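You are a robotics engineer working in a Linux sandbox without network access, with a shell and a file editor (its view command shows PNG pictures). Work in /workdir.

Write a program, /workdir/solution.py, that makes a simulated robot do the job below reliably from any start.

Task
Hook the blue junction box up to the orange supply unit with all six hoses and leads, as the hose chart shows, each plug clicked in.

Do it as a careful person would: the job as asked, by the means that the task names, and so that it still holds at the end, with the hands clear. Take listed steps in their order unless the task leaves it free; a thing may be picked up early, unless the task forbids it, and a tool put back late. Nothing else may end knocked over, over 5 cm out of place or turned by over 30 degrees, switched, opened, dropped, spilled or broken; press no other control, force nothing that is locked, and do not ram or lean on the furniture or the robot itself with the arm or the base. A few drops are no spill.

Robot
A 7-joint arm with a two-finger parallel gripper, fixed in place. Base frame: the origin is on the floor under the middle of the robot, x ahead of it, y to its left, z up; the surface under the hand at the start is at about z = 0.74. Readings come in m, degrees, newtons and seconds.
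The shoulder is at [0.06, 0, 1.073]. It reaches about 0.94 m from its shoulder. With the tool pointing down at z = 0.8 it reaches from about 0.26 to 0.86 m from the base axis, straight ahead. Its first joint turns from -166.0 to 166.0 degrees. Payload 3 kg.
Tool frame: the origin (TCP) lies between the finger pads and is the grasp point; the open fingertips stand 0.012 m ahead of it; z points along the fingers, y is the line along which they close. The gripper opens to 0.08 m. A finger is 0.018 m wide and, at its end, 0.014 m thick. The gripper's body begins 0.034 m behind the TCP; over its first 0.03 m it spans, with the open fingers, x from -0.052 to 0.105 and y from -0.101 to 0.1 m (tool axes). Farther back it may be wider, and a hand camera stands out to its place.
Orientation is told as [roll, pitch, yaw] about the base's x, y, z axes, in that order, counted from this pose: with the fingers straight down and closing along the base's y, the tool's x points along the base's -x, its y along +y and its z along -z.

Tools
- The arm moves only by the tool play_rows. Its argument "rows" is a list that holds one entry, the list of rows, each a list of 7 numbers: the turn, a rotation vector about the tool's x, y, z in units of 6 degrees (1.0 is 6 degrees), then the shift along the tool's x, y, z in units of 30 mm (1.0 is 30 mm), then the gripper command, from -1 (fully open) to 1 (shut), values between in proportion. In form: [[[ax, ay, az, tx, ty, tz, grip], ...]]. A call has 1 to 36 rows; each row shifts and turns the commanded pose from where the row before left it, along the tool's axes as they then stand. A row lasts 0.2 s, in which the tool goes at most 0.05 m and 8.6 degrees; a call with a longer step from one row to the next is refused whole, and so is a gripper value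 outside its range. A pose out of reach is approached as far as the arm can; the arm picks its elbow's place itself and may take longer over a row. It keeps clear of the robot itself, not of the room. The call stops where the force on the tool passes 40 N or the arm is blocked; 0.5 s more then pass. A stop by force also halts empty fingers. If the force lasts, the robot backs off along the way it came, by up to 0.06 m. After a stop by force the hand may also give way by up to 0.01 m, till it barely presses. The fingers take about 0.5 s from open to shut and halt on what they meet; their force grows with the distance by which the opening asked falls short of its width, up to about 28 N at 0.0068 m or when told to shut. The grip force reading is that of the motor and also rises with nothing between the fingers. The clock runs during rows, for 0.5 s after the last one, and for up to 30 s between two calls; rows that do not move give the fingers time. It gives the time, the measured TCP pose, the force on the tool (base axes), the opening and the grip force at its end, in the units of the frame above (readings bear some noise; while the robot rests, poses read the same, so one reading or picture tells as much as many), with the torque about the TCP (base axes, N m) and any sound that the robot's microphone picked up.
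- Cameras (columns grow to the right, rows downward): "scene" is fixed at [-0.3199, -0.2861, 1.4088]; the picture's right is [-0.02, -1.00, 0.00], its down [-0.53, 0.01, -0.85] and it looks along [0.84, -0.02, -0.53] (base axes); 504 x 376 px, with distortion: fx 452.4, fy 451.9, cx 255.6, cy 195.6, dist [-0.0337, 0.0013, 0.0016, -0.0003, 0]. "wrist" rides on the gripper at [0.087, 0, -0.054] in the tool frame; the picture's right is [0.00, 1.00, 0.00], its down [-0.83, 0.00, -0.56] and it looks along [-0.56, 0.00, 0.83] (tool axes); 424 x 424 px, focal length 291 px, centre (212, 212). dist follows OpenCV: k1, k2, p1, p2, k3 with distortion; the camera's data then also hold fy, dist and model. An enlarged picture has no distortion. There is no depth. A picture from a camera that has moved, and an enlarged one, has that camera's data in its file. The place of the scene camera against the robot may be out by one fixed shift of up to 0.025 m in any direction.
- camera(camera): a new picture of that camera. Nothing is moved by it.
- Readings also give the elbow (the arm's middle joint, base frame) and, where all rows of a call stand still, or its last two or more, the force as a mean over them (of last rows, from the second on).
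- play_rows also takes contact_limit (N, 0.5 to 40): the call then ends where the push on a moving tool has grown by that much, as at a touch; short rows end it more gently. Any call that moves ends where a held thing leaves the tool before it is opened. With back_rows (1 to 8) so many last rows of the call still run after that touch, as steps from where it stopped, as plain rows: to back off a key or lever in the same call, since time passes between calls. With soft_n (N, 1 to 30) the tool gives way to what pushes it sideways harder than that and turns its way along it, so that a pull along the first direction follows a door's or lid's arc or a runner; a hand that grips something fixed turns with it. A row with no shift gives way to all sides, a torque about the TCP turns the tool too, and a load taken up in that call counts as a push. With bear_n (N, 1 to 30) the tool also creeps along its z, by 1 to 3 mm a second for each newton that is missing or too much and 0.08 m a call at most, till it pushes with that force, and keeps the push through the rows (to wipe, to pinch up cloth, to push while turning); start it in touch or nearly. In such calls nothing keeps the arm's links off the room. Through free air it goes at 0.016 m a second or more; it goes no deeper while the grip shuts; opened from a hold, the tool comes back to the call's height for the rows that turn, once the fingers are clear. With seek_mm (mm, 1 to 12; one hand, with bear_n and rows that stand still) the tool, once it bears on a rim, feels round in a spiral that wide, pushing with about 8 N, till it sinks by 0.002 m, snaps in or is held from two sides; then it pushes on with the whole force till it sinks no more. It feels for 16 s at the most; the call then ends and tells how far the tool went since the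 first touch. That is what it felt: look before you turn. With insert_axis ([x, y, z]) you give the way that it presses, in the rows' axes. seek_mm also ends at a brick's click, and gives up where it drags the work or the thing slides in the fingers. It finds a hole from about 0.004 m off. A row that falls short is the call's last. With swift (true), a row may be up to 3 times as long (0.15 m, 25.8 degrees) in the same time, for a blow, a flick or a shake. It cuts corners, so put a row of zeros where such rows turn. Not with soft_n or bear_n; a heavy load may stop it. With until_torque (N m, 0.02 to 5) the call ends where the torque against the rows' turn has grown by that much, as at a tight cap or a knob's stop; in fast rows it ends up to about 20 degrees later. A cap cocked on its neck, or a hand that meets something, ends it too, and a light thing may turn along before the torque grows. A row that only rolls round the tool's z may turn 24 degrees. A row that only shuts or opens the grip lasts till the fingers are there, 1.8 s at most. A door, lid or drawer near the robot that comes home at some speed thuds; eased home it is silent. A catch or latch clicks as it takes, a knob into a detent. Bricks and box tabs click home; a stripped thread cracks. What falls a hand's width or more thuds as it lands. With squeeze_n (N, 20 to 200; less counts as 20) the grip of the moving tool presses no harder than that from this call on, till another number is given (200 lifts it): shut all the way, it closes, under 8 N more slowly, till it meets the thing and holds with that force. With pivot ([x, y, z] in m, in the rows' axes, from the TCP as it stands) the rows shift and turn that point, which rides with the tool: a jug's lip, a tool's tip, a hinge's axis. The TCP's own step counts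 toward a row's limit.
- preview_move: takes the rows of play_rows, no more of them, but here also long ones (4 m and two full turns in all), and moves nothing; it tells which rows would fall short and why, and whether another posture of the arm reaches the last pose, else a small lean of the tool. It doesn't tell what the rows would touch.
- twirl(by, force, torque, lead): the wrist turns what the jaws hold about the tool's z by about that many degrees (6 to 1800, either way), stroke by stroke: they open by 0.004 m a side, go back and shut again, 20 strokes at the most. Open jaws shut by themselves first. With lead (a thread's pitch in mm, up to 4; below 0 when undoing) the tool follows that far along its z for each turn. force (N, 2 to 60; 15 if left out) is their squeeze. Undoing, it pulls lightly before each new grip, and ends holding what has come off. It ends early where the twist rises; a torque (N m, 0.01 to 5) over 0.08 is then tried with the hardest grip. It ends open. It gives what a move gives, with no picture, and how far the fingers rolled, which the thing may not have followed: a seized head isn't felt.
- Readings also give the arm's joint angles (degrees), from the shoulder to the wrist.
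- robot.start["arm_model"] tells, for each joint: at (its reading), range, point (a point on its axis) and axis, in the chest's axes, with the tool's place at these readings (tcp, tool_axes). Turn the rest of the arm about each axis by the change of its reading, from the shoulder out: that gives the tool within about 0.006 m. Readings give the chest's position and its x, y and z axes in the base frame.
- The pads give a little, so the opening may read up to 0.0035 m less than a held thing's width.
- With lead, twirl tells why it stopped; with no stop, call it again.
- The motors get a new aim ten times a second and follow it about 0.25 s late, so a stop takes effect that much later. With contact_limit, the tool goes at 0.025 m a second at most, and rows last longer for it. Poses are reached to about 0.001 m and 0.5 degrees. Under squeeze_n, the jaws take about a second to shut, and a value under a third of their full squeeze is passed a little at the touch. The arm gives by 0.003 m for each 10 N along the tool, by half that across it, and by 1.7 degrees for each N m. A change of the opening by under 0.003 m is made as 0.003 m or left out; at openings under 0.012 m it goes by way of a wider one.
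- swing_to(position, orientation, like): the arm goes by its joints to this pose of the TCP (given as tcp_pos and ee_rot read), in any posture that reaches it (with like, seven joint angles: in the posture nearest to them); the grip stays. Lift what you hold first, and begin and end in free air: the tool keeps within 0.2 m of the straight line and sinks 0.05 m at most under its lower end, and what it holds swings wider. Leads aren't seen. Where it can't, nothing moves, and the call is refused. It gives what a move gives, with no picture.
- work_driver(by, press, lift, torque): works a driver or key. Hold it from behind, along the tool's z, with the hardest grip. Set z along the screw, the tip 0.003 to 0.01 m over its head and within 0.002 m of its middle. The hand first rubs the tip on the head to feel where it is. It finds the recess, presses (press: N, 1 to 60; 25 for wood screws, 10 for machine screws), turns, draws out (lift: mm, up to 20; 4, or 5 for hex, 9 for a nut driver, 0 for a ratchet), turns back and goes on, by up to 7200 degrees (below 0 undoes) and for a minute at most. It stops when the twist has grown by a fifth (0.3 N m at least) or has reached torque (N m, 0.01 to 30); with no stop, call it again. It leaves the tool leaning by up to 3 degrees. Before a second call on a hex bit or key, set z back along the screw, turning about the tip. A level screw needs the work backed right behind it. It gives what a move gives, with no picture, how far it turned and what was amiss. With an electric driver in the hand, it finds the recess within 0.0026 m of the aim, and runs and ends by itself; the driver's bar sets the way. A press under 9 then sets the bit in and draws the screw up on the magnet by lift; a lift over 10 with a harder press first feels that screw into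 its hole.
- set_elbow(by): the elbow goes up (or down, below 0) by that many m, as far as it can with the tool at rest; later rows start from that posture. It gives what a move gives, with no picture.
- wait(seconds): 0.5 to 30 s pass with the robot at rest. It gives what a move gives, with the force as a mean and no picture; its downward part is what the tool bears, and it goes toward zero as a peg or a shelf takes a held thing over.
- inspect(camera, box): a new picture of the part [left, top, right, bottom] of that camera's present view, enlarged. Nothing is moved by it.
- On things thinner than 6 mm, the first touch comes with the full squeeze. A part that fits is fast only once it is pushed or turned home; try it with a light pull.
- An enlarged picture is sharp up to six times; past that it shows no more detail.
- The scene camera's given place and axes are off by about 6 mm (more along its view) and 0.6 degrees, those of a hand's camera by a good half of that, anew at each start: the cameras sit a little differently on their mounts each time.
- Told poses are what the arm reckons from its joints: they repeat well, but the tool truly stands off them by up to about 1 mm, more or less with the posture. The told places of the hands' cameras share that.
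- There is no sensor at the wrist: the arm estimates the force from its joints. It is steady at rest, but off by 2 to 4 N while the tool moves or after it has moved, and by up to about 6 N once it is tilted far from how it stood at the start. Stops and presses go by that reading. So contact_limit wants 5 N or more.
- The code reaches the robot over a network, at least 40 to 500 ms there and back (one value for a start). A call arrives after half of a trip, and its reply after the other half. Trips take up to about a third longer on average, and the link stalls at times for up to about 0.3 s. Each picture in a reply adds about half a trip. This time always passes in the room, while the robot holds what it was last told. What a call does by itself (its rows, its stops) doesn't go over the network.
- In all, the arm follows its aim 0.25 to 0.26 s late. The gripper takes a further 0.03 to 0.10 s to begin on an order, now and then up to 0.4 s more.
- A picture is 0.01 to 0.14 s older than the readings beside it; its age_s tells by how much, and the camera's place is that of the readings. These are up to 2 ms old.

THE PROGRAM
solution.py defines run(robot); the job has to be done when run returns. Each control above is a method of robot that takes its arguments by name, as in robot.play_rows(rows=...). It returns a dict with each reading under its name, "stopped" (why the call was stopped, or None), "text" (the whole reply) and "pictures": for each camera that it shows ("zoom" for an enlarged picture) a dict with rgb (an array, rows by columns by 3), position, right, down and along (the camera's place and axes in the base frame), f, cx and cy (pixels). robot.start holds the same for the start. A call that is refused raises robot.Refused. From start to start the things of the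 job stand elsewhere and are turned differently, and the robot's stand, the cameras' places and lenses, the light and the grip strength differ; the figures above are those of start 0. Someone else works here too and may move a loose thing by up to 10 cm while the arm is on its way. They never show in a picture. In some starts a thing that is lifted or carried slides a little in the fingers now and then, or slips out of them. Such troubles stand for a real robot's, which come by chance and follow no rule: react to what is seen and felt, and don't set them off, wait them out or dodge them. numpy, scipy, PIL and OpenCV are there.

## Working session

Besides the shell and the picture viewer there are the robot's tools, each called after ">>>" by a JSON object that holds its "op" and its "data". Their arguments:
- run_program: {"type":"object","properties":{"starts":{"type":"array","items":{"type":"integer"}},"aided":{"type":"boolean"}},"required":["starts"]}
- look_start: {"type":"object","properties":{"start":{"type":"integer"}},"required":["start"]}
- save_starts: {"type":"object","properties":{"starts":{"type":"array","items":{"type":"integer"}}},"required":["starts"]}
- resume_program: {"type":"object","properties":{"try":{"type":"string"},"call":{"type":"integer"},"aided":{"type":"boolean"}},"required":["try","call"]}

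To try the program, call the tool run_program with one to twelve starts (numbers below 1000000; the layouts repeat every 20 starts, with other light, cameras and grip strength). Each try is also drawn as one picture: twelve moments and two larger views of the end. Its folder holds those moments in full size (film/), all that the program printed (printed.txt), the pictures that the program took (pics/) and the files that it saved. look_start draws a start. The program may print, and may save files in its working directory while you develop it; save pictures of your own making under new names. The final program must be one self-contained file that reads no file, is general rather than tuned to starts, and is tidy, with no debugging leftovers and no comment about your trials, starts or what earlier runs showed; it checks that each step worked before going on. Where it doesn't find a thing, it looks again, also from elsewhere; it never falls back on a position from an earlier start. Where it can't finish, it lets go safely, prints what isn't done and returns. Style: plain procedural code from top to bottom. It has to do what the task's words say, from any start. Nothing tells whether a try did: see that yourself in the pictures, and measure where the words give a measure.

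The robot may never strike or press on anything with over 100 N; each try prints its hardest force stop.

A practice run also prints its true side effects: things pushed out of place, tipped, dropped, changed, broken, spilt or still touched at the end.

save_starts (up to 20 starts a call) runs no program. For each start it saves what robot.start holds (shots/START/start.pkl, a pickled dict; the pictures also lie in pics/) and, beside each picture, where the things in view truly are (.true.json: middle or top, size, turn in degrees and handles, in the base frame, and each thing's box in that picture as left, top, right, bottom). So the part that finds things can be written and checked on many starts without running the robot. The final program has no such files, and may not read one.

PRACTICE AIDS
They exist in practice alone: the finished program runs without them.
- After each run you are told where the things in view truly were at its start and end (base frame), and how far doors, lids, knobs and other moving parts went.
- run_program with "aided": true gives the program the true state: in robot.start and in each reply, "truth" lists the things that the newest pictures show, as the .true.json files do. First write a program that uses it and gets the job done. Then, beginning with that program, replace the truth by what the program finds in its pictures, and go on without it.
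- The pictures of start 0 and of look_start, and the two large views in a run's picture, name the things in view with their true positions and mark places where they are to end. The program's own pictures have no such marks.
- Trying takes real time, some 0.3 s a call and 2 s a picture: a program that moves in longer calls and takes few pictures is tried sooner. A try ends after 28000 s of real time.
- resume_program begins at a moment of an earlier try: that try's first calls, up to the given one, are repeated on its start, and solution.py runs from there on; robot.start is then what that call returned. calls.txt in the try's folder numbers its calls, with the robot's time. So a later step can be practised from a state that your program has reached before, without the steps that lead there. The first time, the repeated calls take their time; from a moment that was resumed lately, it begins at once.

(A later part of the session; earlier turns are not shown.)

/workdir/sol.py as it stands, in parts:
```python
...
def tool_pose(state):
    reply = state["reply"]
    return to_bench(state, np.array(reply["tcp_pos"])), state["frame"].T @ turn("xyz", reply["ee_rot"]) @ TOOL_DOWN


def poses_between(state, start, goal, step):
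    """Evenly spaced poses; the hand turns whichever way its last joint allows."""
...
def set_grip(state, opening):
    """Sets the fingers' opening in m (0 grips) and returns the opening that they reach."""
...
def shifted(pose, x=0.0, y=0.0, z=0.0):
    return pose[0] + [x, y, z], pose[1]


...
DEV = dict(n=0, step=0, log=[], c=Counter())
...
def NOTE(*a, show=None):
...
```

```bash
cd /workdir && cat > x6.py <<'EOF'

_carry, _connect, _move = carry, connect, move
RNG = np.random.default_rng()
def connect(state, plug, *a):
    DEV['drop'] = RNG.random() < 0.36 and not DEV['c'][plug['end']]
    DEV['c'][plug['end']] += 1
    try: return _connect(state, plug, *a)
    finally: DEV['drop'] = False
def carry(state, goal, reach, height, **o):
    global move
    if not DEV.get('drop'): return _carry(state, goal, reach, height, **o)
    DEV['drop'] = False
    def part(state, *path, **k):
        path = list(path) + poses_between(state, path[-1], goal, 0.02); f = RNG.random()
        _move(state, *path[:max(1, int(len(path) * f))]); set_grip(state, 0.05)
        NOTE('LOST', f, tool_pose(state)[0]); _move(state, shifted(tool_pose(state), z=0.04)); set_grip(state, 0)
        return False
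    move = part
    try: return _carry(state, goal, reach, height, **o)
    finally: move = _move
EOF
cat sol.py x6.py > solution.py
```

```text
(no output)
```

>>> {"op": "run_program", "data": {"starts": [100,101,103,105,106,107,109,111,112,113,114,117], "aided": true}}

```text
start 100: the program ran to its end; ended at 1669 s after 911 calls; force stops 0; side effects: none; picture: runs/030_start100/film.png
truly, at the start (base frame, m): white air hose middle [0.481, -0.281, 0.744]; white plug middle [0.655, -0.047, 0.748], turned -37.0 degrees; white plug middle [0.308, -0.515, 0.748], turned -37.0 degrees; yellow gas hose middle [0.477, -0.045, 0.744]; yellow plug middle [0.689, 0.155, 0.748], turned -46.0 degrees; yellow plug middle [0.267, -0.246, 0.748], turned -46.0 degrees; green control lead middle [0.596, -0.318, 0.746]; green plug middle [0.795, -0.107, 0.756], turned -32.0 degrees; green plug middle [0.386, -0.52, 0.75], turned -45.0 degrees; blue water hose middle [0.473, -0.119, 0.744]; blue plug middle [0.679, 0.087, 0.748], turned -45.0 degrees; blue plug middle [0.267, -0.326, 0.748], turned -45.0 degrees; red water hose middle [0.651, -0.217, 0.744]; red plug middle [0.883, -0.04, 0.748], turned -56.0 degrees; red plug middle [0.42, -0.396, 0.748], turned -52.0 degrees; black welding lead middle [0.506, -0.152, 0.745]
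truly, at the end (base frame, m): white air hose middle [0.649, -0.135, 0.774]; white plug middle [0.87, -0.044, 0.795], turned -132.0 degrees; white plug middle [0.555, -0.358, 0.795], turned 44.0 degrees; yellow gas hose middle [0.62, -0.109, 0.77]; yellow plug middle [0.831, -0.083, 0.795], turned -134.0 degrees; yellow plug middle [0.595, -0.319, 0.795], turned 45.0 degrees; green control lead middle [0.566, -0.212, 0.777]; green plug middle [0.789, -0.12, 0.795], turned 46.0 degrees; green plug middle [0.474, -0.435, 0.795], turned 44.0 degrees; blue water hose middle [0.54, -0.188, 0.773]; blue plug middle [0.752, -0.162, 0.795], turned -134.0 degrees; blue plug middle [0.516, -0.398, 0.795], turned 46.0 degrees; red water hose middle [0.491, -0.297, 0.774]; red plug middle [0.712, -0.202, 0.795], turned 47.0 degrees; red plug middle [0.397, -0.517, 0.795], turned -135.0 degrees; black welding lead middle [0.456, -0.262, 0.767]
A white plug slipped out of the fingers.
A green plug slipped out of the fingers.
A blue plug slipped out of the fingers.
All six hoses are connected at both ends.
real 1431 steps 29 {'shift': 12, 'pull': 2, 'SNAG': 1, 'UNWIND': 6, 'FAILED': 3}

start 101: the program ran to its end; ended at 1894 s after 996 calls; force stops 0; side effects: none; picture: runs/030_start101/film.png
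truly, at the start (base frame, m): white air hose middle [0.53, 0.197, 0.744]; white plug middle [0.534, 0.488, 0.748], turned -1.0 degrees; white plug middle [0.527, -0.094, 0.748], turned -1.0 degrees; yellow gas hose middle [0.364, 0.263, 0.744]; yellow plug middle [0.375, 0.554, 0.748], turned -2.0 degrees; yellow plug middle [0.354, -0.028, 0.748], turned -2.0 degrees; green control lead middle [0.607, 0.221, 0.746]; green plug middle [0.615, 0.511, 0.75], turned 0.0 degrees; green plug middle [0.615, -0.07, 0.751], turned 1.0 degrees; blue water hose middle [0.419, 0.2, 0.744]; blue plug middle [0.419, 0.492, 0.748], turned 0.0 degrees; blue plug middle [0.419, -0.092, 0.748], turned 0.0 degrees; red water hose middle [0.63, 0.088, 0.744]; red plug middle [0.632, 0.378, 0.748], turned 6.0 degrees; red plug middle [0.621, -0.202, 0.748], turned 0.0 degrees; black welding lead middle [0.465, 0.2, 0.745]
truly, at the end (base frame, m): white air hose middle [0.554, 0.314, 0.773]; white plug middle [0.646, 0.534, 0.795], turned -87.0 degrees; white plug middle [0.646, 0.089, 0.795], turned 90.0 degrees; yellow gas hose middle [0.515, 0.311, 0.769]; yellow plug middle [0.646, 0.479, 0.795], turned -89.0 degrees; yellow plug middle [0.646, 0.145, 0.794], turned 92.0 degrees; green control lead middle [0.55, 0.2, 0.773]; green plug middle [0.643, 0.423, 0.795], turned -88.0 degrees; green plug middle [0.643, -0.023, 0.795], turned 90.0 degrees; blue water hose middle [0.515, 0.201, 0.773]; blue plug middle [0.646, 0.367, 0.795], turned -88.0 degrees; blue plug middle [0.646, 0.033, 0.795], turned 90.0 degrees; red water hose middle [0.552, 0.086, 0.777]; red plug middle [0.646, 0.31, 0.795], turned 94.0 degrees; red plug middle [0.646, -0.134, 0.795], turned -90.0 degrees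; black welding lead middle [0.507, 0.088, 0.768]
A white plug slipped out of the fingers.
A white plug slipped out of the fingers.
A green plug slipped out of the fingers.
A red plug slipped out of the fingers.
A red plug slipped out of the fingers.
A black plug slipped out of the fingers.
A yellow plug slipped out of the fingers.
All six hoses are connected at both ends.
real 1622 steps 33 {'shift': 14, 'FAILED': 7, 'NO WAY': 1, 'UNWIND': 1}

start 103: the program ran to its end; ended at 2366 s after 1291 calls; force stops 1, the hardest at 40 N; side effects: none; picture: runs/030_start103/film.png
truly, at the start (base frame, m): white air hose middle [0.641, 0.134, 0.747]; white plug middle [0.674, 0.412, 0.748], turned 4.0 degrees; white plug middle [0.489, -0.098, 0.75], turned -57.0 degrees; yellow gas hose middle [0.433, 0.151, 0.744]; yellow plug middle [0.456, 0.441, 0.748], turned -4.0 degrees; yellow plug middle [0.411, -0.139, 0.748], turned -4.0 degrees; green control lead middle [0.665, 0.016, 0.744]; green plug middle [0.645, 0.307, 0.75], turned 3.0 degrees; green plug middle [0.678, -0.275, 0.75], turned -2.0 degrees; blue water hose middle [0.466, 0.066, 0.744]; blue plug middle [0.466, 0.358, 0.748], turned 0.0 degrees; blue plug middle [0.469, -0.225, 0.748], turned 3.0 degrees; red water hose middle [0.57, -0.013, 0.744]; red plug middle [0.609, 0.276, 0.748], turned -8.0 degrees; red plug middle [0.53, -0.301, 0.748], turned -8.0 degrees; black welding lead middle [0.515, 0.1, 0.745]
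truly, at the end (base frame, m): white air hose middle [0.603, 0.214, 0.771]; white plug middle [0.696, 0.434, 0.795], turned -87.0 degrees; white plug middle [0.696, -0.01, 0.795], turned 90.0 degrees; yellow gas hose middle [0.566, 0.211, 0.768]; yellow plug middle [0.696, 0.379, 0.795], turned -89.0 degrees; yellow plug middle [0.696, 0.045, 0.795], turned 89.0 degrees; green control lead middle [0.599, 0.098, 0.775]; green plug middle [0.693, 0.323, 0.795], turned -90.0 degrees; green plug middle [0.693, -0.123, 0.795], turned 90.0 degrees; blue water hose middle [0.566, 0.101, 0.772]; blue plug middle [0.696, 0.267, 0.795], turned -89.0 degrees; blue plug middle [0.696, -0.067, 0.795], turned 90.0 degrees; red water hose middle [0.603, -0.012, 0.774]; red plug middle [0.696, 0.21, 0.794], turned -85.0 degrees; red plug middle [0.696, -0.234, 0.794], turned 89.0 degrees; black welding lead middle [0.558, -0.013, 0.765]
A white plug slipped out of the fingers.
A red plug slipped out of the fingers.
A black plug slipped out of the fingers.
A black plug slipped out of the fingers.
All six hoses are connected at both ends.
real 2074 steps 45 {'shift': 25, 'pull': 3, 'FAILED': 5, 'UNWIND': 3}

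start 105: the program ran to its end; ended at 2012 s after 1062 calls; force stops 0; side effects: none; picture: runs/030_start105/film.png
truly, at the start (base frame, m): white air hose middle [0.569, 0.039, 0.744]; white plug middle [0.607, 0.325, 0.748], turned 0.0 degrees; white plug middle [0.528, -0.247, 0.748], turned 1.0 degrees; yellow gas hose middle [0.471, 0.167, 0.744]; yellow plug middle [0.466, 0.458, 0.748], turned 1.0 degrees; yellow plug middle [0.476, -0.124, 0.748], turned 1.0 degrees; green control lead middle [0.72, 0.19, 0.744]; green plug middle [0.704, 0.482, 0.75], turned 3.0 degrees; green plug middle [0.735, -0.101, 0.75], turned 3.0 degrees; blue water hose middle [0.557, 0.027, 0.745]; blue plug middle [0.518, 0.315, 0.748], turned 8.0 degrees; blue plug middle [0.6, -0.261, 0.748], turned 9.0 degrees; red water hose middle [0.657, 0.129, 0.744]; red plug middle [0.659, 0.42, 0.748], turned -1.0 degrees; red plug middle [0.653, -0.163, 0.748], turned -1.0 degrees; black welding lead middle [0.552, 0.15, 0.748]
truly, at the end (base frame, m): white air hose middle [0.652, 0.262, 0.775]; white plug middle [0.746, 0.484, 0.795], turned -86.0 degrees; white plug middle [0.746, 0.04, 0.795], turned 90.0 degrees; yellow gas hose middle [0.616, 0.272, 0.77]; yellow plug middle [0.746, 0.429, 0.794], turned -87.0 degrees; yellow plug middle [0.746, 0.095, 0.796], turned -87.0 degrees; green control lead middle [0.654, 0.15, 0.773]; green plug middle [0.743, 0.373, 0.795], turned 90.0 degrees; green plug middle [0.743, -0.072, 0.795], turned 89.0 degrees; blue water hose middle [0.616, 0.152, 0.772]; blue plug middle [0.746, 0.317, 0.795], turned -89.0 degrees; blue plug middle [0.746, -0.017, 0.795], turned 90.0 degrees; red water hose middle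 [0.652, 0.04, 0.773]; red plug middle [0.746, 0.261, 0.795], turned -88.0 degrees; red plug middle [0.746, -0.184, 0.795], turned 90.0 degrees; black welding lead middle [0.608, 0.037, 0.764]
A green plug slipped out of the fingers.
A red plug did not go in and is laid back.
A white plug slipped out of the fingers.
A black plug slipped out of the fingers.
A yellow plug slipped out of the fingers.
All six hoses are connected at both ends.
real 1897 steps 35 {'shift': 14, 'pull': 4, 'FAILED': 5, 'UNWIND': 2}

start 106: the program ran to its end; ended at 2149 s after 1139 calls; force stops 0; side effects: none; picture: runs/030_start106/film.png
truly, at the start (base frame, m): white air hose middle [0.563, 0.2, 0.744]; white plug middle [0.563, 0.491, 0.748], turned 0.0 degrees; white plug middle [0.563, -0.091, 0.748], turned 0.0 degrees; yellow gas hose middle [0.411, 0.175, 0.744]; yellow plug middle [0.408, 0.466, 0.748], turned 1.0 degrees; yellow plug middle [0.414, -0.116, 0.748], turned 1.0 degrees; green control lead middle [0.677, 0.127, 0.744]; green plug middle [0.69, 0.419, 0.75], turned -3.0 degrees; green plug middle [0.664, -0.165, 0.75], turned -3.0 degrees; blue water hose middle [0.467, 0.209, 0.744]; blue plug middle [0.466, 0.501, 0.748], turned 0.0 degrees; blue plug middle [0.469, -0.082, 0.748], turned 0.0 degrees; red water hose middle [0.617, 0.156, 0.744]; red plug middle [0.615, 0.448, 0.748], turned 0.0 degrees; red plug middle [0.617, -0.135, 0.748], turned 0.0 degrees; black welding lead middle [0.515, 0.2, 0.745]
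truly, at the end (base frame, m): white air hose middle [0.603, 0.315, 0.777]; white plug middle [0.696, 0.534, 0.795], turned 90.0 degrees; white plug middle [0.696, 0.09, 0.795], turned 89.0 degrees; yellow gas hose middle [0.565, 0.311, 0.771]; yellow plug middle [0.696, 0.479, 0.795], turned -89.0 degrees; yellow plug middle [0.696, 0.145, 0.795], turned 89.0 degrees; green control lead middle [0.599, 0.199, 0.768]; green plug middle [0.692, 0.421, 0.794], turned -84.0 degrees; green plug middle [0.693, -0.022, 0.795], turned 89.0 degrees; blue water hose middle [0.565, 0.199, 0.773]; blue plug middle [0.696, 0.367, 0.795], turned -90.0 degrees; blue plug middle [0.696, 0.033, 0.795], turned 90.0 degrees; red water hose middle [0.602, 0.089, 0.775]; red plug middle [0.696, 0.311, 0.795], turned -89.0 degrees; red plug middle [0.696, -0.134, 0.795], turned 90.0 degrees; black welding lead middle [0.558, 0.087, 0.767]
A red plug slipped out of the fingers.
A white plug slipped out of the fingers.
A red plug slipped out of the fingers.
A red plug did not go in and is laid back.
A white plug slipped out of the fingers.
A black plug slipped out of the fingers.
A black plug slipped out of the fingers.
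A yellow plug slipped out of the fingers.
All six hoses are connected at both ends.
real 1816 steps 38 {'shift': 16, 'pull': 2, 'FAILED': 8, 'NO WAY': 2, 'UNWIND': 1}

start 107: the program ran to its end; ended at 2367 s after 1244 calls; force stops 0; side effects: none; picture: runs/030_start107/film.png
truly, at the start (base frame, m): white air hose middle [0.574, 0.296, 0.744]; white plug middle [0.583, 0.587, 0.748], turned -2.0 degrees; white plug middle [0.565, 0.005, 0.748], turned -2.0 degrees; yellow gas hose middle [0.423, 0.231, 0.744]; yellow plug middle [0.429, 0.522, 0.748], turned -1.0 degrees; yellow plug middle [0.417, -0.06, 0.748], turned -1.0 degrees; green control lead middle [0.646, 0.157, 0.746]; green plug middle [0.62, 0.449, 0.75], turned 3.0 degrees; green plug middle [0.668, -0.133, 0.75], turned 3.0 degrees; blue water hose middle [0.469, 0.25, 0.744]; blue plug middle [0.469, 0.542, 0.748], turned 0.0 degrees; blue plug middle [0.469, -0.042, 0.748], turned 0.0 degrees; red water hose middle [0.645, 0.313, 0.744]; red plug middle [0.681, 0.603, 0.748], turned -5.0 degrees; red plug middle [0.612, 0.024, 0.748], turned -3.0 degrees; black welding lead middle [0.515, 0.25, 0.745]
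truly, at the end (base frame, m): white air hose middle [0.604, 0.361, 0.78]; white plug middle [0.696, 0.584, 0.795], turned 93.0 degrees; white plug middle [0.696, 0.14, 0.795], turned -90.0 degrees; yellow gas hose middle [0.564, 0.361, 0.774]; yellow plug middle [0.696, 0.528, 0.795], turned -90.0 degrees; yellow plug middle [0.696, 0.195, 0.795], turned 90.0 degrees; green control lead middle [0.601, 0.251, 0.77]; green plug middle [0.693, 0.472, 0.795], turned -89.0 degrees; green plug middle [0.693, 0.028, 0.795], turned -91.0 degrees; blue water hose middle [0.565, 0.251, 0.776]; blue plug middle [0.696, 0.417, 0.795], turned -90.0 degrees; blue plug middle [0.696, 0.084, 0.795], turned 89.0 degrees; red water hose middle [0.603, 0.138, 0.776]; red plug middle [0.696, 0.36, 0.795], turned 92.0 degrees; red plug middle [0.696, -0.084, 0.795], turned -90.0 degrees; black welding lead middle [0.555, 0.136, 0.769]
A green plug slipped out of the fingers.
A white plug slipped out of the fingers.
The white hose slipped out of the fingers.
A white plug slipped out of the fingers.
A yellow plug slipped out of the fingers.
A yellow plug slipped out of the fingers.
A blue plug slipped out of the fingers.
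All six hoses are connected at both ends.
real 2070 steps 43 {'shift': 25, 'FAILED': 6, 'UNWIND': 3}

start 109: the program ran to its end; ended at 2155 s after 1104 calls; force stops 0; side effects: none; picture: runs/030_start109/film.png
truly, at the start (base frame, m): white air hose middle [0.563, 0.175, 0.744]; white plug middle [0.564, 0.466, 0.748], turned 0.0 degrees; white plug middle [0.563, -0.116, 0.748], turned 0.0 degrees; yellow gas hose middle [0.414, 0.245, 0.744]; yellow plug middle [0.4, 0.536, 0.748], turned 3.0 degrees; yellow plug middle [0.429, -0.045, 0.748], turned 3.0 degrees; green control lead middle [0.672, 0.081, 0.745]; green plug middle [0.698, 0.372, 0.751], turned -7.0 degrees; green plug middle [0.645, -0.209, 0.75], turned -2.0 degrees; blue water hose middle [0.473, 0.15, 0.744]; blue plug middle [0.471, 0.442, 0.748], turned 1.0 degrees; blue plug middle [0.476, -0.141, 0.748], turned 0.0 degrees; red water hose middle [0.643, 0.181, 0.745]; red plug middle [0.63, 0.471, 0.748], turned 4.0 degrees; red plug middle [0.686, -0.105, 0.748], turned 14.0 degrees; black welding lead middle [0.516, 0.276, 0.745]
truly, at the end (base frame, m): white air hose middle [0.606, 0.315, 0.773]; white plug middle [0.696, 0.534, 0.795], turned 90.0 degrees; white plug middle [0.696, 0.09, 0.795], turned 90.0 degrees; yellow gas hose middle [0.565, 0.311, 0.769]; yellow plug middle [0.696, 0.479, 0.795], turned -89.0 degrees; yellow plug middle [0.696, 0.145, 0.795], turned 91.0 degrees; green control lead middle [0.604, 0.194, 0.772]; green plug middle [0.693, 0.423, 0.795], turned -89.0 degrees; green plug middle [0.693, -0.022, 0.794], turned -95.0 degrees; blue water hose middle [0.565, 0.199, 0.772]; blue plug middle [0.696, 0.367,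 0.795], turned -90.0 degrees; blue plug middle [0.696, 0.033, 0.795], turned 91.0 degrees; red water hose middle [0.604, 0.089, 0.777]; red plug middle [0.696, 0.311, 0.795], turned 90.0 degrees; red plug middle [0.696, -0.134, 0.795], turned 89.0 degrees; black welding lead middle [0.558, 0.087, 0.766]
The green plug at the supply box does not look fully home.
A white plug slipped out of the fingers.
A white plug slipped out of the fingers.
The green plug at the junction box does not look fully home.
All six hoses are connected at both ends.
real 1884 steps 36 {'shift': 17, 'pull': 3, 'FAILED': 3, 'SNAG': 3, 'HOOKED': 1, 'NO WAY': 2, 'UNWIND': 3}

start 111: the program ran to its end; ended at 1627 s after 903 calls; force stops 1, the hardest at 40 N; side effects: none; picture: runs/030_start111/film.png
truly, at the start (base frame, m): white air hose middle [0.612, 0.128, 0.744]; white plug middle [0.615, 0.419, 0.748], turned -1.0 degrees; white plug middle [0.608, -0.163, 0.748], turned -1.0 degrees; yellow gas hose middle [0.463, 0.153, 0.744]; yellow plug middle [0.462, 0.444, 0.748], turned 0.0 degrees; yellow plug middle [0.464, -0.138, 0.748], turned 0.0 degrees; green control lead middle [0.725, 0.048, 0.744]; green plug middle [0.712, 0.34, 0.75], turned 3.0 degrees; green plug middle [0.74, -0.244, 0.75], turned 7.0 degrees; blue water hose middle [0.559, 0.244, 0.744]; blue plug middle [0.618, 0.529, 0.748], turned -12.0 degrees; blue plug middle [0.501, -0.041, 0.748], turned -11.0 degrees; red water hose middle [0.692, 0.157, 0.744]; red plug middle [0.703, 0.449, 0.748], turned -2.0 degrees; red plug middle [0.679, -0.134, 0.748], turned -2.0 degrees; black welding lead middle [0.561, 0.094, 0.747]
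truly, at the end (base frame, m): white air hose middle [0.652, 0.266, 0.776]; white plug middle [0.746, 0.485, 0.795], turned -87.0 degrees; white plug middle [0.746, 0.04, 0.795], turned 89.0 degrees; yellow gas hose middle [0.615, 0.261, 0.768]; yellow plug middle [0.746, 0.429, 0.795], turned -88.0 degrees; yellow plug middle [0.746, 0.095, 0.795], turned 89.0 degrees; green control lead middle [0.65, 0.149, 0.768]; green plug middle [0.743, 0.372, 0.794], turned -84.0 degrees; green plug middle [0.743, -0.072, 0.795], turned 90.0 degrees; blue water hose middle [0.615, 0.15, 0.771]; blue plug middle [0.746, 0.317, 0.795], turned -89.0 degrees; blue plug middle [0.746, -0.017, 0.795], turned 90.0 degrees; red water hose middle [0.652, 0.039, 0.774]; red plug middle [0.746, 0.26, 0.795], turned -87.0 degrees; red plug middle [0.746, -0.184, 0.795], turned 90.0 degrees; black welding lead middle [0.608, 0.038, 0.765]
A green plug slipped out of the fingers.
A green plug slipped out of the fingers.
A black plug slipped out of the fingers.
A black plug slipped out of the fingers.
The green plug at the supply box does not look fully home.
The white plug at the supply box does not look fully home.
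All six hoses are connected at both ends.
real 1492 steps 28 {'shift': 11, 'pull': 1, 'FAILED': 4, 'UNWIND': 1}

start 112: the program ran to its end; ended at 2079 s after 1175 calls; force stops 0; side effects: none; picture: runs/030_start112/film.png
truly, at the start (base frame, m): white air hose middle [0.571, 0.213, 0.744]; white plug middle [0.567, 0.504, 0.748], turned 1.0 degrees; white plug middle [0.576, -0.078, 0.748], turned 1.0 degrees; yellow gas hose middle [0.434, 0.246, 0.744]; yellow plug middle [0.434, 0.537, 0.748], turned 0.0 degrees; yellow plug middle [0.434, -0.045, 0.748], turned 0.0 degrees; green control lead middle [0.67, 0.093, 0.744]; green plug middle [0.682, 0.385, 0.75], turned -2.0 degrees; green plug middle [0.657, -0.199, 0.75], turned -2.0 degrees; blue water hose middle [0.469, 0.15, 0.744]; blue plug middle [0.469, 0.442, 0.748], turned 0.0 degrees; blue plug middle [0.469, -0.142, 0.748], turned 0.0 degrees; red water hose middle [0.534, 0.03, 0.744]; red plug middle [0.531, 0.321, 0.748], turned 0.0 degrees; red plug middle [0.523, -0.261, 0.748], turned -3.0 degrees; black welding lead middle [0.515, 0.15, 0.745]
truly, at the end (base frame, m): white air hose middle [0.602, 0.263, 0.773]; white plug middle [0.696, 0.484, 0.795], turned -87.0 degrees; white plug middle [0.696, 0.04, 0.794], turned 90.0 degrees; yellow gas hose middle [0.566, 0.261, 0.77]; yellow plug middle [0.696, 0.429, 0.795], turned -89.0 degrees; yellow plug middle [0.696, 0.095, 0.795], turned 90.0 degrees; green control lead middle [0.601, 0.149, 0.77]; green plug middle [0.693, 0.372, 0.795], turned 91.0 degrees; green plug middle [0.692, -0.072, 0.795], turned 87.0 degrees; blue water hose middle [0.566, 0.163, 0.772]; blue plug middle [0.696,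 0.317, 0.795], turned -90.0 degrees; blue plug middle [0.696, -0.017, 0.795], turned -89.0 degrees; red water hose middle [0.601, 0.039, 0.776]; red plug middle [0.696, 0.26, 0.795], turned -87.0 degrees; red plug middle [0.696, -0.184, 0.795], turned 90.0 degrees; black welding lead middle [0.558, 0.037, 0.769]
A green plug slipped out of the fingers.
A white plug slipped out of the fingers.
A white plug slipped out of the fingers.
A red plug slipped out of the fingers.
A black plug slipped out of the fingers.
A red plug slipped out of the fingers.
A yellow plug slipped out of the fingers.
A yellow plug slipped out of the fingers.
A yellow plug slipped out of the fingers.
A blue plug slipped out of the fingers.
All six hoses are connected at both ends.
real 1758 steps 40 {'shift': 14, 'pull': 4, 'FAILED': 10, 'NO WAY': 1, 'UNWIND': 1}

start 113: the program ran to its end; ended at 2113 s after 991 calls; force stops 0; side effects: none; picture: runs/030_start113/film.png
truly, at the start (base frame, m): white air hose middle [0.355, 0.444, 0.744]; white plug middle [0.16, 0.66, 0.748], turned 38.0 degrees; white plug middle [0.557, 0.234, 0.748], turned 43.0 degrees; yellow gas hose middle [0.326, 0.283, 0.744]; yellow plug middle [0.128, 0.496, 0.748], turned 43.0 degrees; yellow plug middle [0.524, 0.07, 0.748], turned 43.0 degrees; green control lead middle [0.477, 0.48, 0.744]; green plug middle [0.287, 0.703, 0.75], turned 36.0 degrees; green plug middle [0.67, 0.263, 0.75], turned 41.0 degrees; blue water hose middle [0.305, 0.392, 0.744]; blue plug middle [0.107, 0.607, 0.748], turned 43.0 degrees; blue plug middle [0.503, 0.179, 0.748], turned 43.0 degrees; red water hose middle [0.416, 0.458, 0.744]; red plug middle [0.214, 0.668, 0.748], turned 43.0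 degrees; red plug middle [0.618, 0.248, 0.748], turned 44.0 degrees; black welding lead middle [0.303, 0.521, 0.747]
truly, at the end (base frame, m): white air hose middle [0.31, 0.542, 0.775]; white plug middle [0.22, 0.764, 0.795], turned -43.0 degrees; white plug middle [0.534, 0.449, 0.795], turned 135.0 degrees; yellow gas hose middle [0.286, 0.513, 0.77]; yellow plug middle [0.26, 0.725, 0.795], turned -44.0 degrees; yellow plug middle [0.495, 0.489, 0.795], turned 135.0 degrees; green control lead middle [0.39, 0.46, 0.772]; green plug middle [0.297, 0.683, 0.795], turned -45.0 degrees; green plug middle [0.612, 0.368, 0.795], turned -47.0 degrees; blue water hose middle [0.364, 0.435, 0.773]; blue plug middle [0.339, 0.646, 0.795], turned -44.0 degrees; blue plug middle [0.575, 0.41, 0.795], turned 136.0 degrees; red water hose middle [0.473, 0.383, 0.778]; red plug middle [0.379, 0.606, 0.795], turned 137.0 degrees; red plug middle [0.693, 0.291, 0.795], turned 133.0 degrees; black welding lead middle [0.439, 0.35, 0.768]
A green plug slipped out of the fingers.
A green plug slipped out of the fingers.
A yellow plug slipped out of the fingers.
All six hoses are connected at both ends.
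real 1865 steps 33 {'shift': 13, 'pull': 5, 'FAILED': 3, 'NO WAY': 2, 'UNWIND': 2}

start 114: the program ran to its end; ended at 1788 s after 1001 calls; force stops 0; side effects: none; picture: runs/030_start114/film.png
truly, at the start (base frame, m): white air hose middle [0.563, 0.2, 0.744]; white plug middle [0.563, 0.491, 0.748], turned 0.0 degrees; white plug middle [0.563, -0.091, 0.748], turned 0.0 degrees; yellow gas hose middle [0.421, 0.092, 0.744]; yellow plug middle [0.408, 0.383, 0.748], turned 2.0 degrees; yellow plug middle [0.433, -0.198, 0.748], turned 2.0 degrees; green control lead middle [0.665, 0.186, 0.744]; green plug middle [0.661, 0.478, 0.75], turned 0.0 degrees; green plug middle [0.666, -0.106, 0.75], turned 0.0 degrees; blue water hose middle [0.469, 0.2, 0.744]; blue plug middle [0.469, 0.492, 0.748], turned 0.0 degrees; blue plug middle [0.469, -0.092, 0.748], turned 0.0 degrees; red water hose middle [0.612, 0.144, 0.744]; red plug middle [0.604, 0.436, 0.748], turned 2.0 degrees; red plug middle [0.619, -0.147, 0.748], turned 2.0 degrees; black welding lead middle [0.515, 0.2, 0.745]
truly, at the end (base frame, m): white air hose middle [0.601, 0.313, 0.778]; white plug middle [0.696, 0.534, 0.795], turned -87.0 degrees; white plug middle [0.696, 0.09, 0.795], turned 89.0 degrees; yellow gas hose middle [0.565, 0.313, 0.77]; yellow plug middle [0.696, 0.479, 0.794], turned -89.0 degrees; yellow plug middle [0.696, 0.145, 0.795], turned -91.0 degrees; green control lead middle [0.6, 0.2, 0.77]; green plug middle [0.693, 0.422, 0.795], turned -88.0 degrees; green plug middle [0.693, -0.022, 0.795], turned 90.0 degrees; blue water hose middle [0.565, 0.204, 0.774]; blue plug middle [0.696, 0.367, 0.795], turned -89.0 degrees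; blue plug middle [0.696, 0.033, 0.795], turned 90.0 degrees; red water hose middle [0.602, 0.089, 0.775]; red plug middle [0.696, 0.31, 0.795], turned -88.0 degrees; red plug middle [0.696, -0.134, 0.795], turned 90.0 degrees; black welding lead middle [0.557, 0.087, 0.768]
A green plug slipped out of the fingers.
A yellow plug slipped out of the fingers.
A yellow plug slipped out of the fingers.
A blue plug slipped out of the fingers.
All six hoses are connected at both ends.
real 1590 steps 34 {'shift': 17, 'pull': 1, 'FAILED': 4, 'NO WAY': 1, 'UNWIND': 1}

start 117: the program ran to its end; ended at 1548 s after 863 calls; force stops 0; side effects: none; picture: runs/030_start117/film.png
truly, at the start (base frame, m): white air hose middle [0.613, 0.1, 0.744]; white plug middle [0.613, 0.391, 0.748], turned 0.0 degrees; white plug middle [0.613, -0.191, 0.748], turned 0.0 degrees; yellow gas hose middle [0.467, 0.069, 0.744]; yellow plug middle [0.459, 0.36, 0.748], turned 1.0 degrees; yellow plug middle [0.474, -0.222, 0.748], turned 1.0 degrees; green control lead middle [0.715, 0.132, 0.744]; green plug middle [0.716, 0.424, 0.75], turned 0.0 degrees; green plug middle [0.714, -0.16, 0.75], turned 0.0 degrees; blue water hose middle [0.518, 0.092, 0.744]; blue plug middle [0.518, 0.383, 0.748], turned 0.0 degrees; blue plug middle [0.519, -0.2, 0.748], turned 0.0 degrees; red water hose middle [0.668, 0.054, 0.744]; red plug middle [0.669, 0.346, 0.748], turned 0.0 degrees; red plug middle [0.665, -0.237, 0.748], turned 0.0 degrees; black welding lead middle [0.565, 0.1, 0.745]
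truly, at the end (base frame, m): white air hose middle [0.652, 0.213, 0.775]; white plug middle [0.746, 0.434, 0.795], turned -87.0 degrees; white plug middle [0.746, -0.01, 0.795], turned 89.0 degrees; yellow gas hose middle [0.615, 0.211, 0.77]; yellow plug middle [0.746, 0.379, 0.795], turned -88.0 degrees; yellow plug middle [0.746, 0.045, 0.795], turned 89.0 degrees; green control lead middle [0.651, 0.1, 0.772]; green plug middle [0.743, 0.323, 0.795], turned -89.0 degrees; green plug middle [0.743, -0.123, 0.795], turned -91.0 degrees; blue water hose middle [0.615, 0.1, 0.773]; blue plug middle [0.746, 0.267, 0.795], turned -89.0 degrees; blue plug middle [0.746, -0.067, 0.795], turned 89.0 degrees; red water hose middle [0.653, -0.014, 0.773]; red plug middle [0.746, 0.211, 0.795], turned -89.0 degrees; red plug middle [0.746, -0.235, 0.795], turned -91.0 degrees; black welding lead middle [0.607, -0.011, 0.767]
The green hose slipped out of the fingers.
A green plug slipped out of the fingers.
A red plug slipped out of the fingers.
A blue plug slipped out of the fingers.
All six hoses are connected at both ends.
real 1430 steps 29 {'shift': 10, 'pull': 4, 'FAILED': 3, 'UNWIND': 1}
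```

```bash
cd /workdir && python3 final.py && wc -l solution.py && cmp solution.py final_solution.py && python3 -m py_compile solution.py && grep -n "NOTE\|SCENE\|open(" solution.py | head
```

```text
1462 lines; longest 120
1462 solution.py
```

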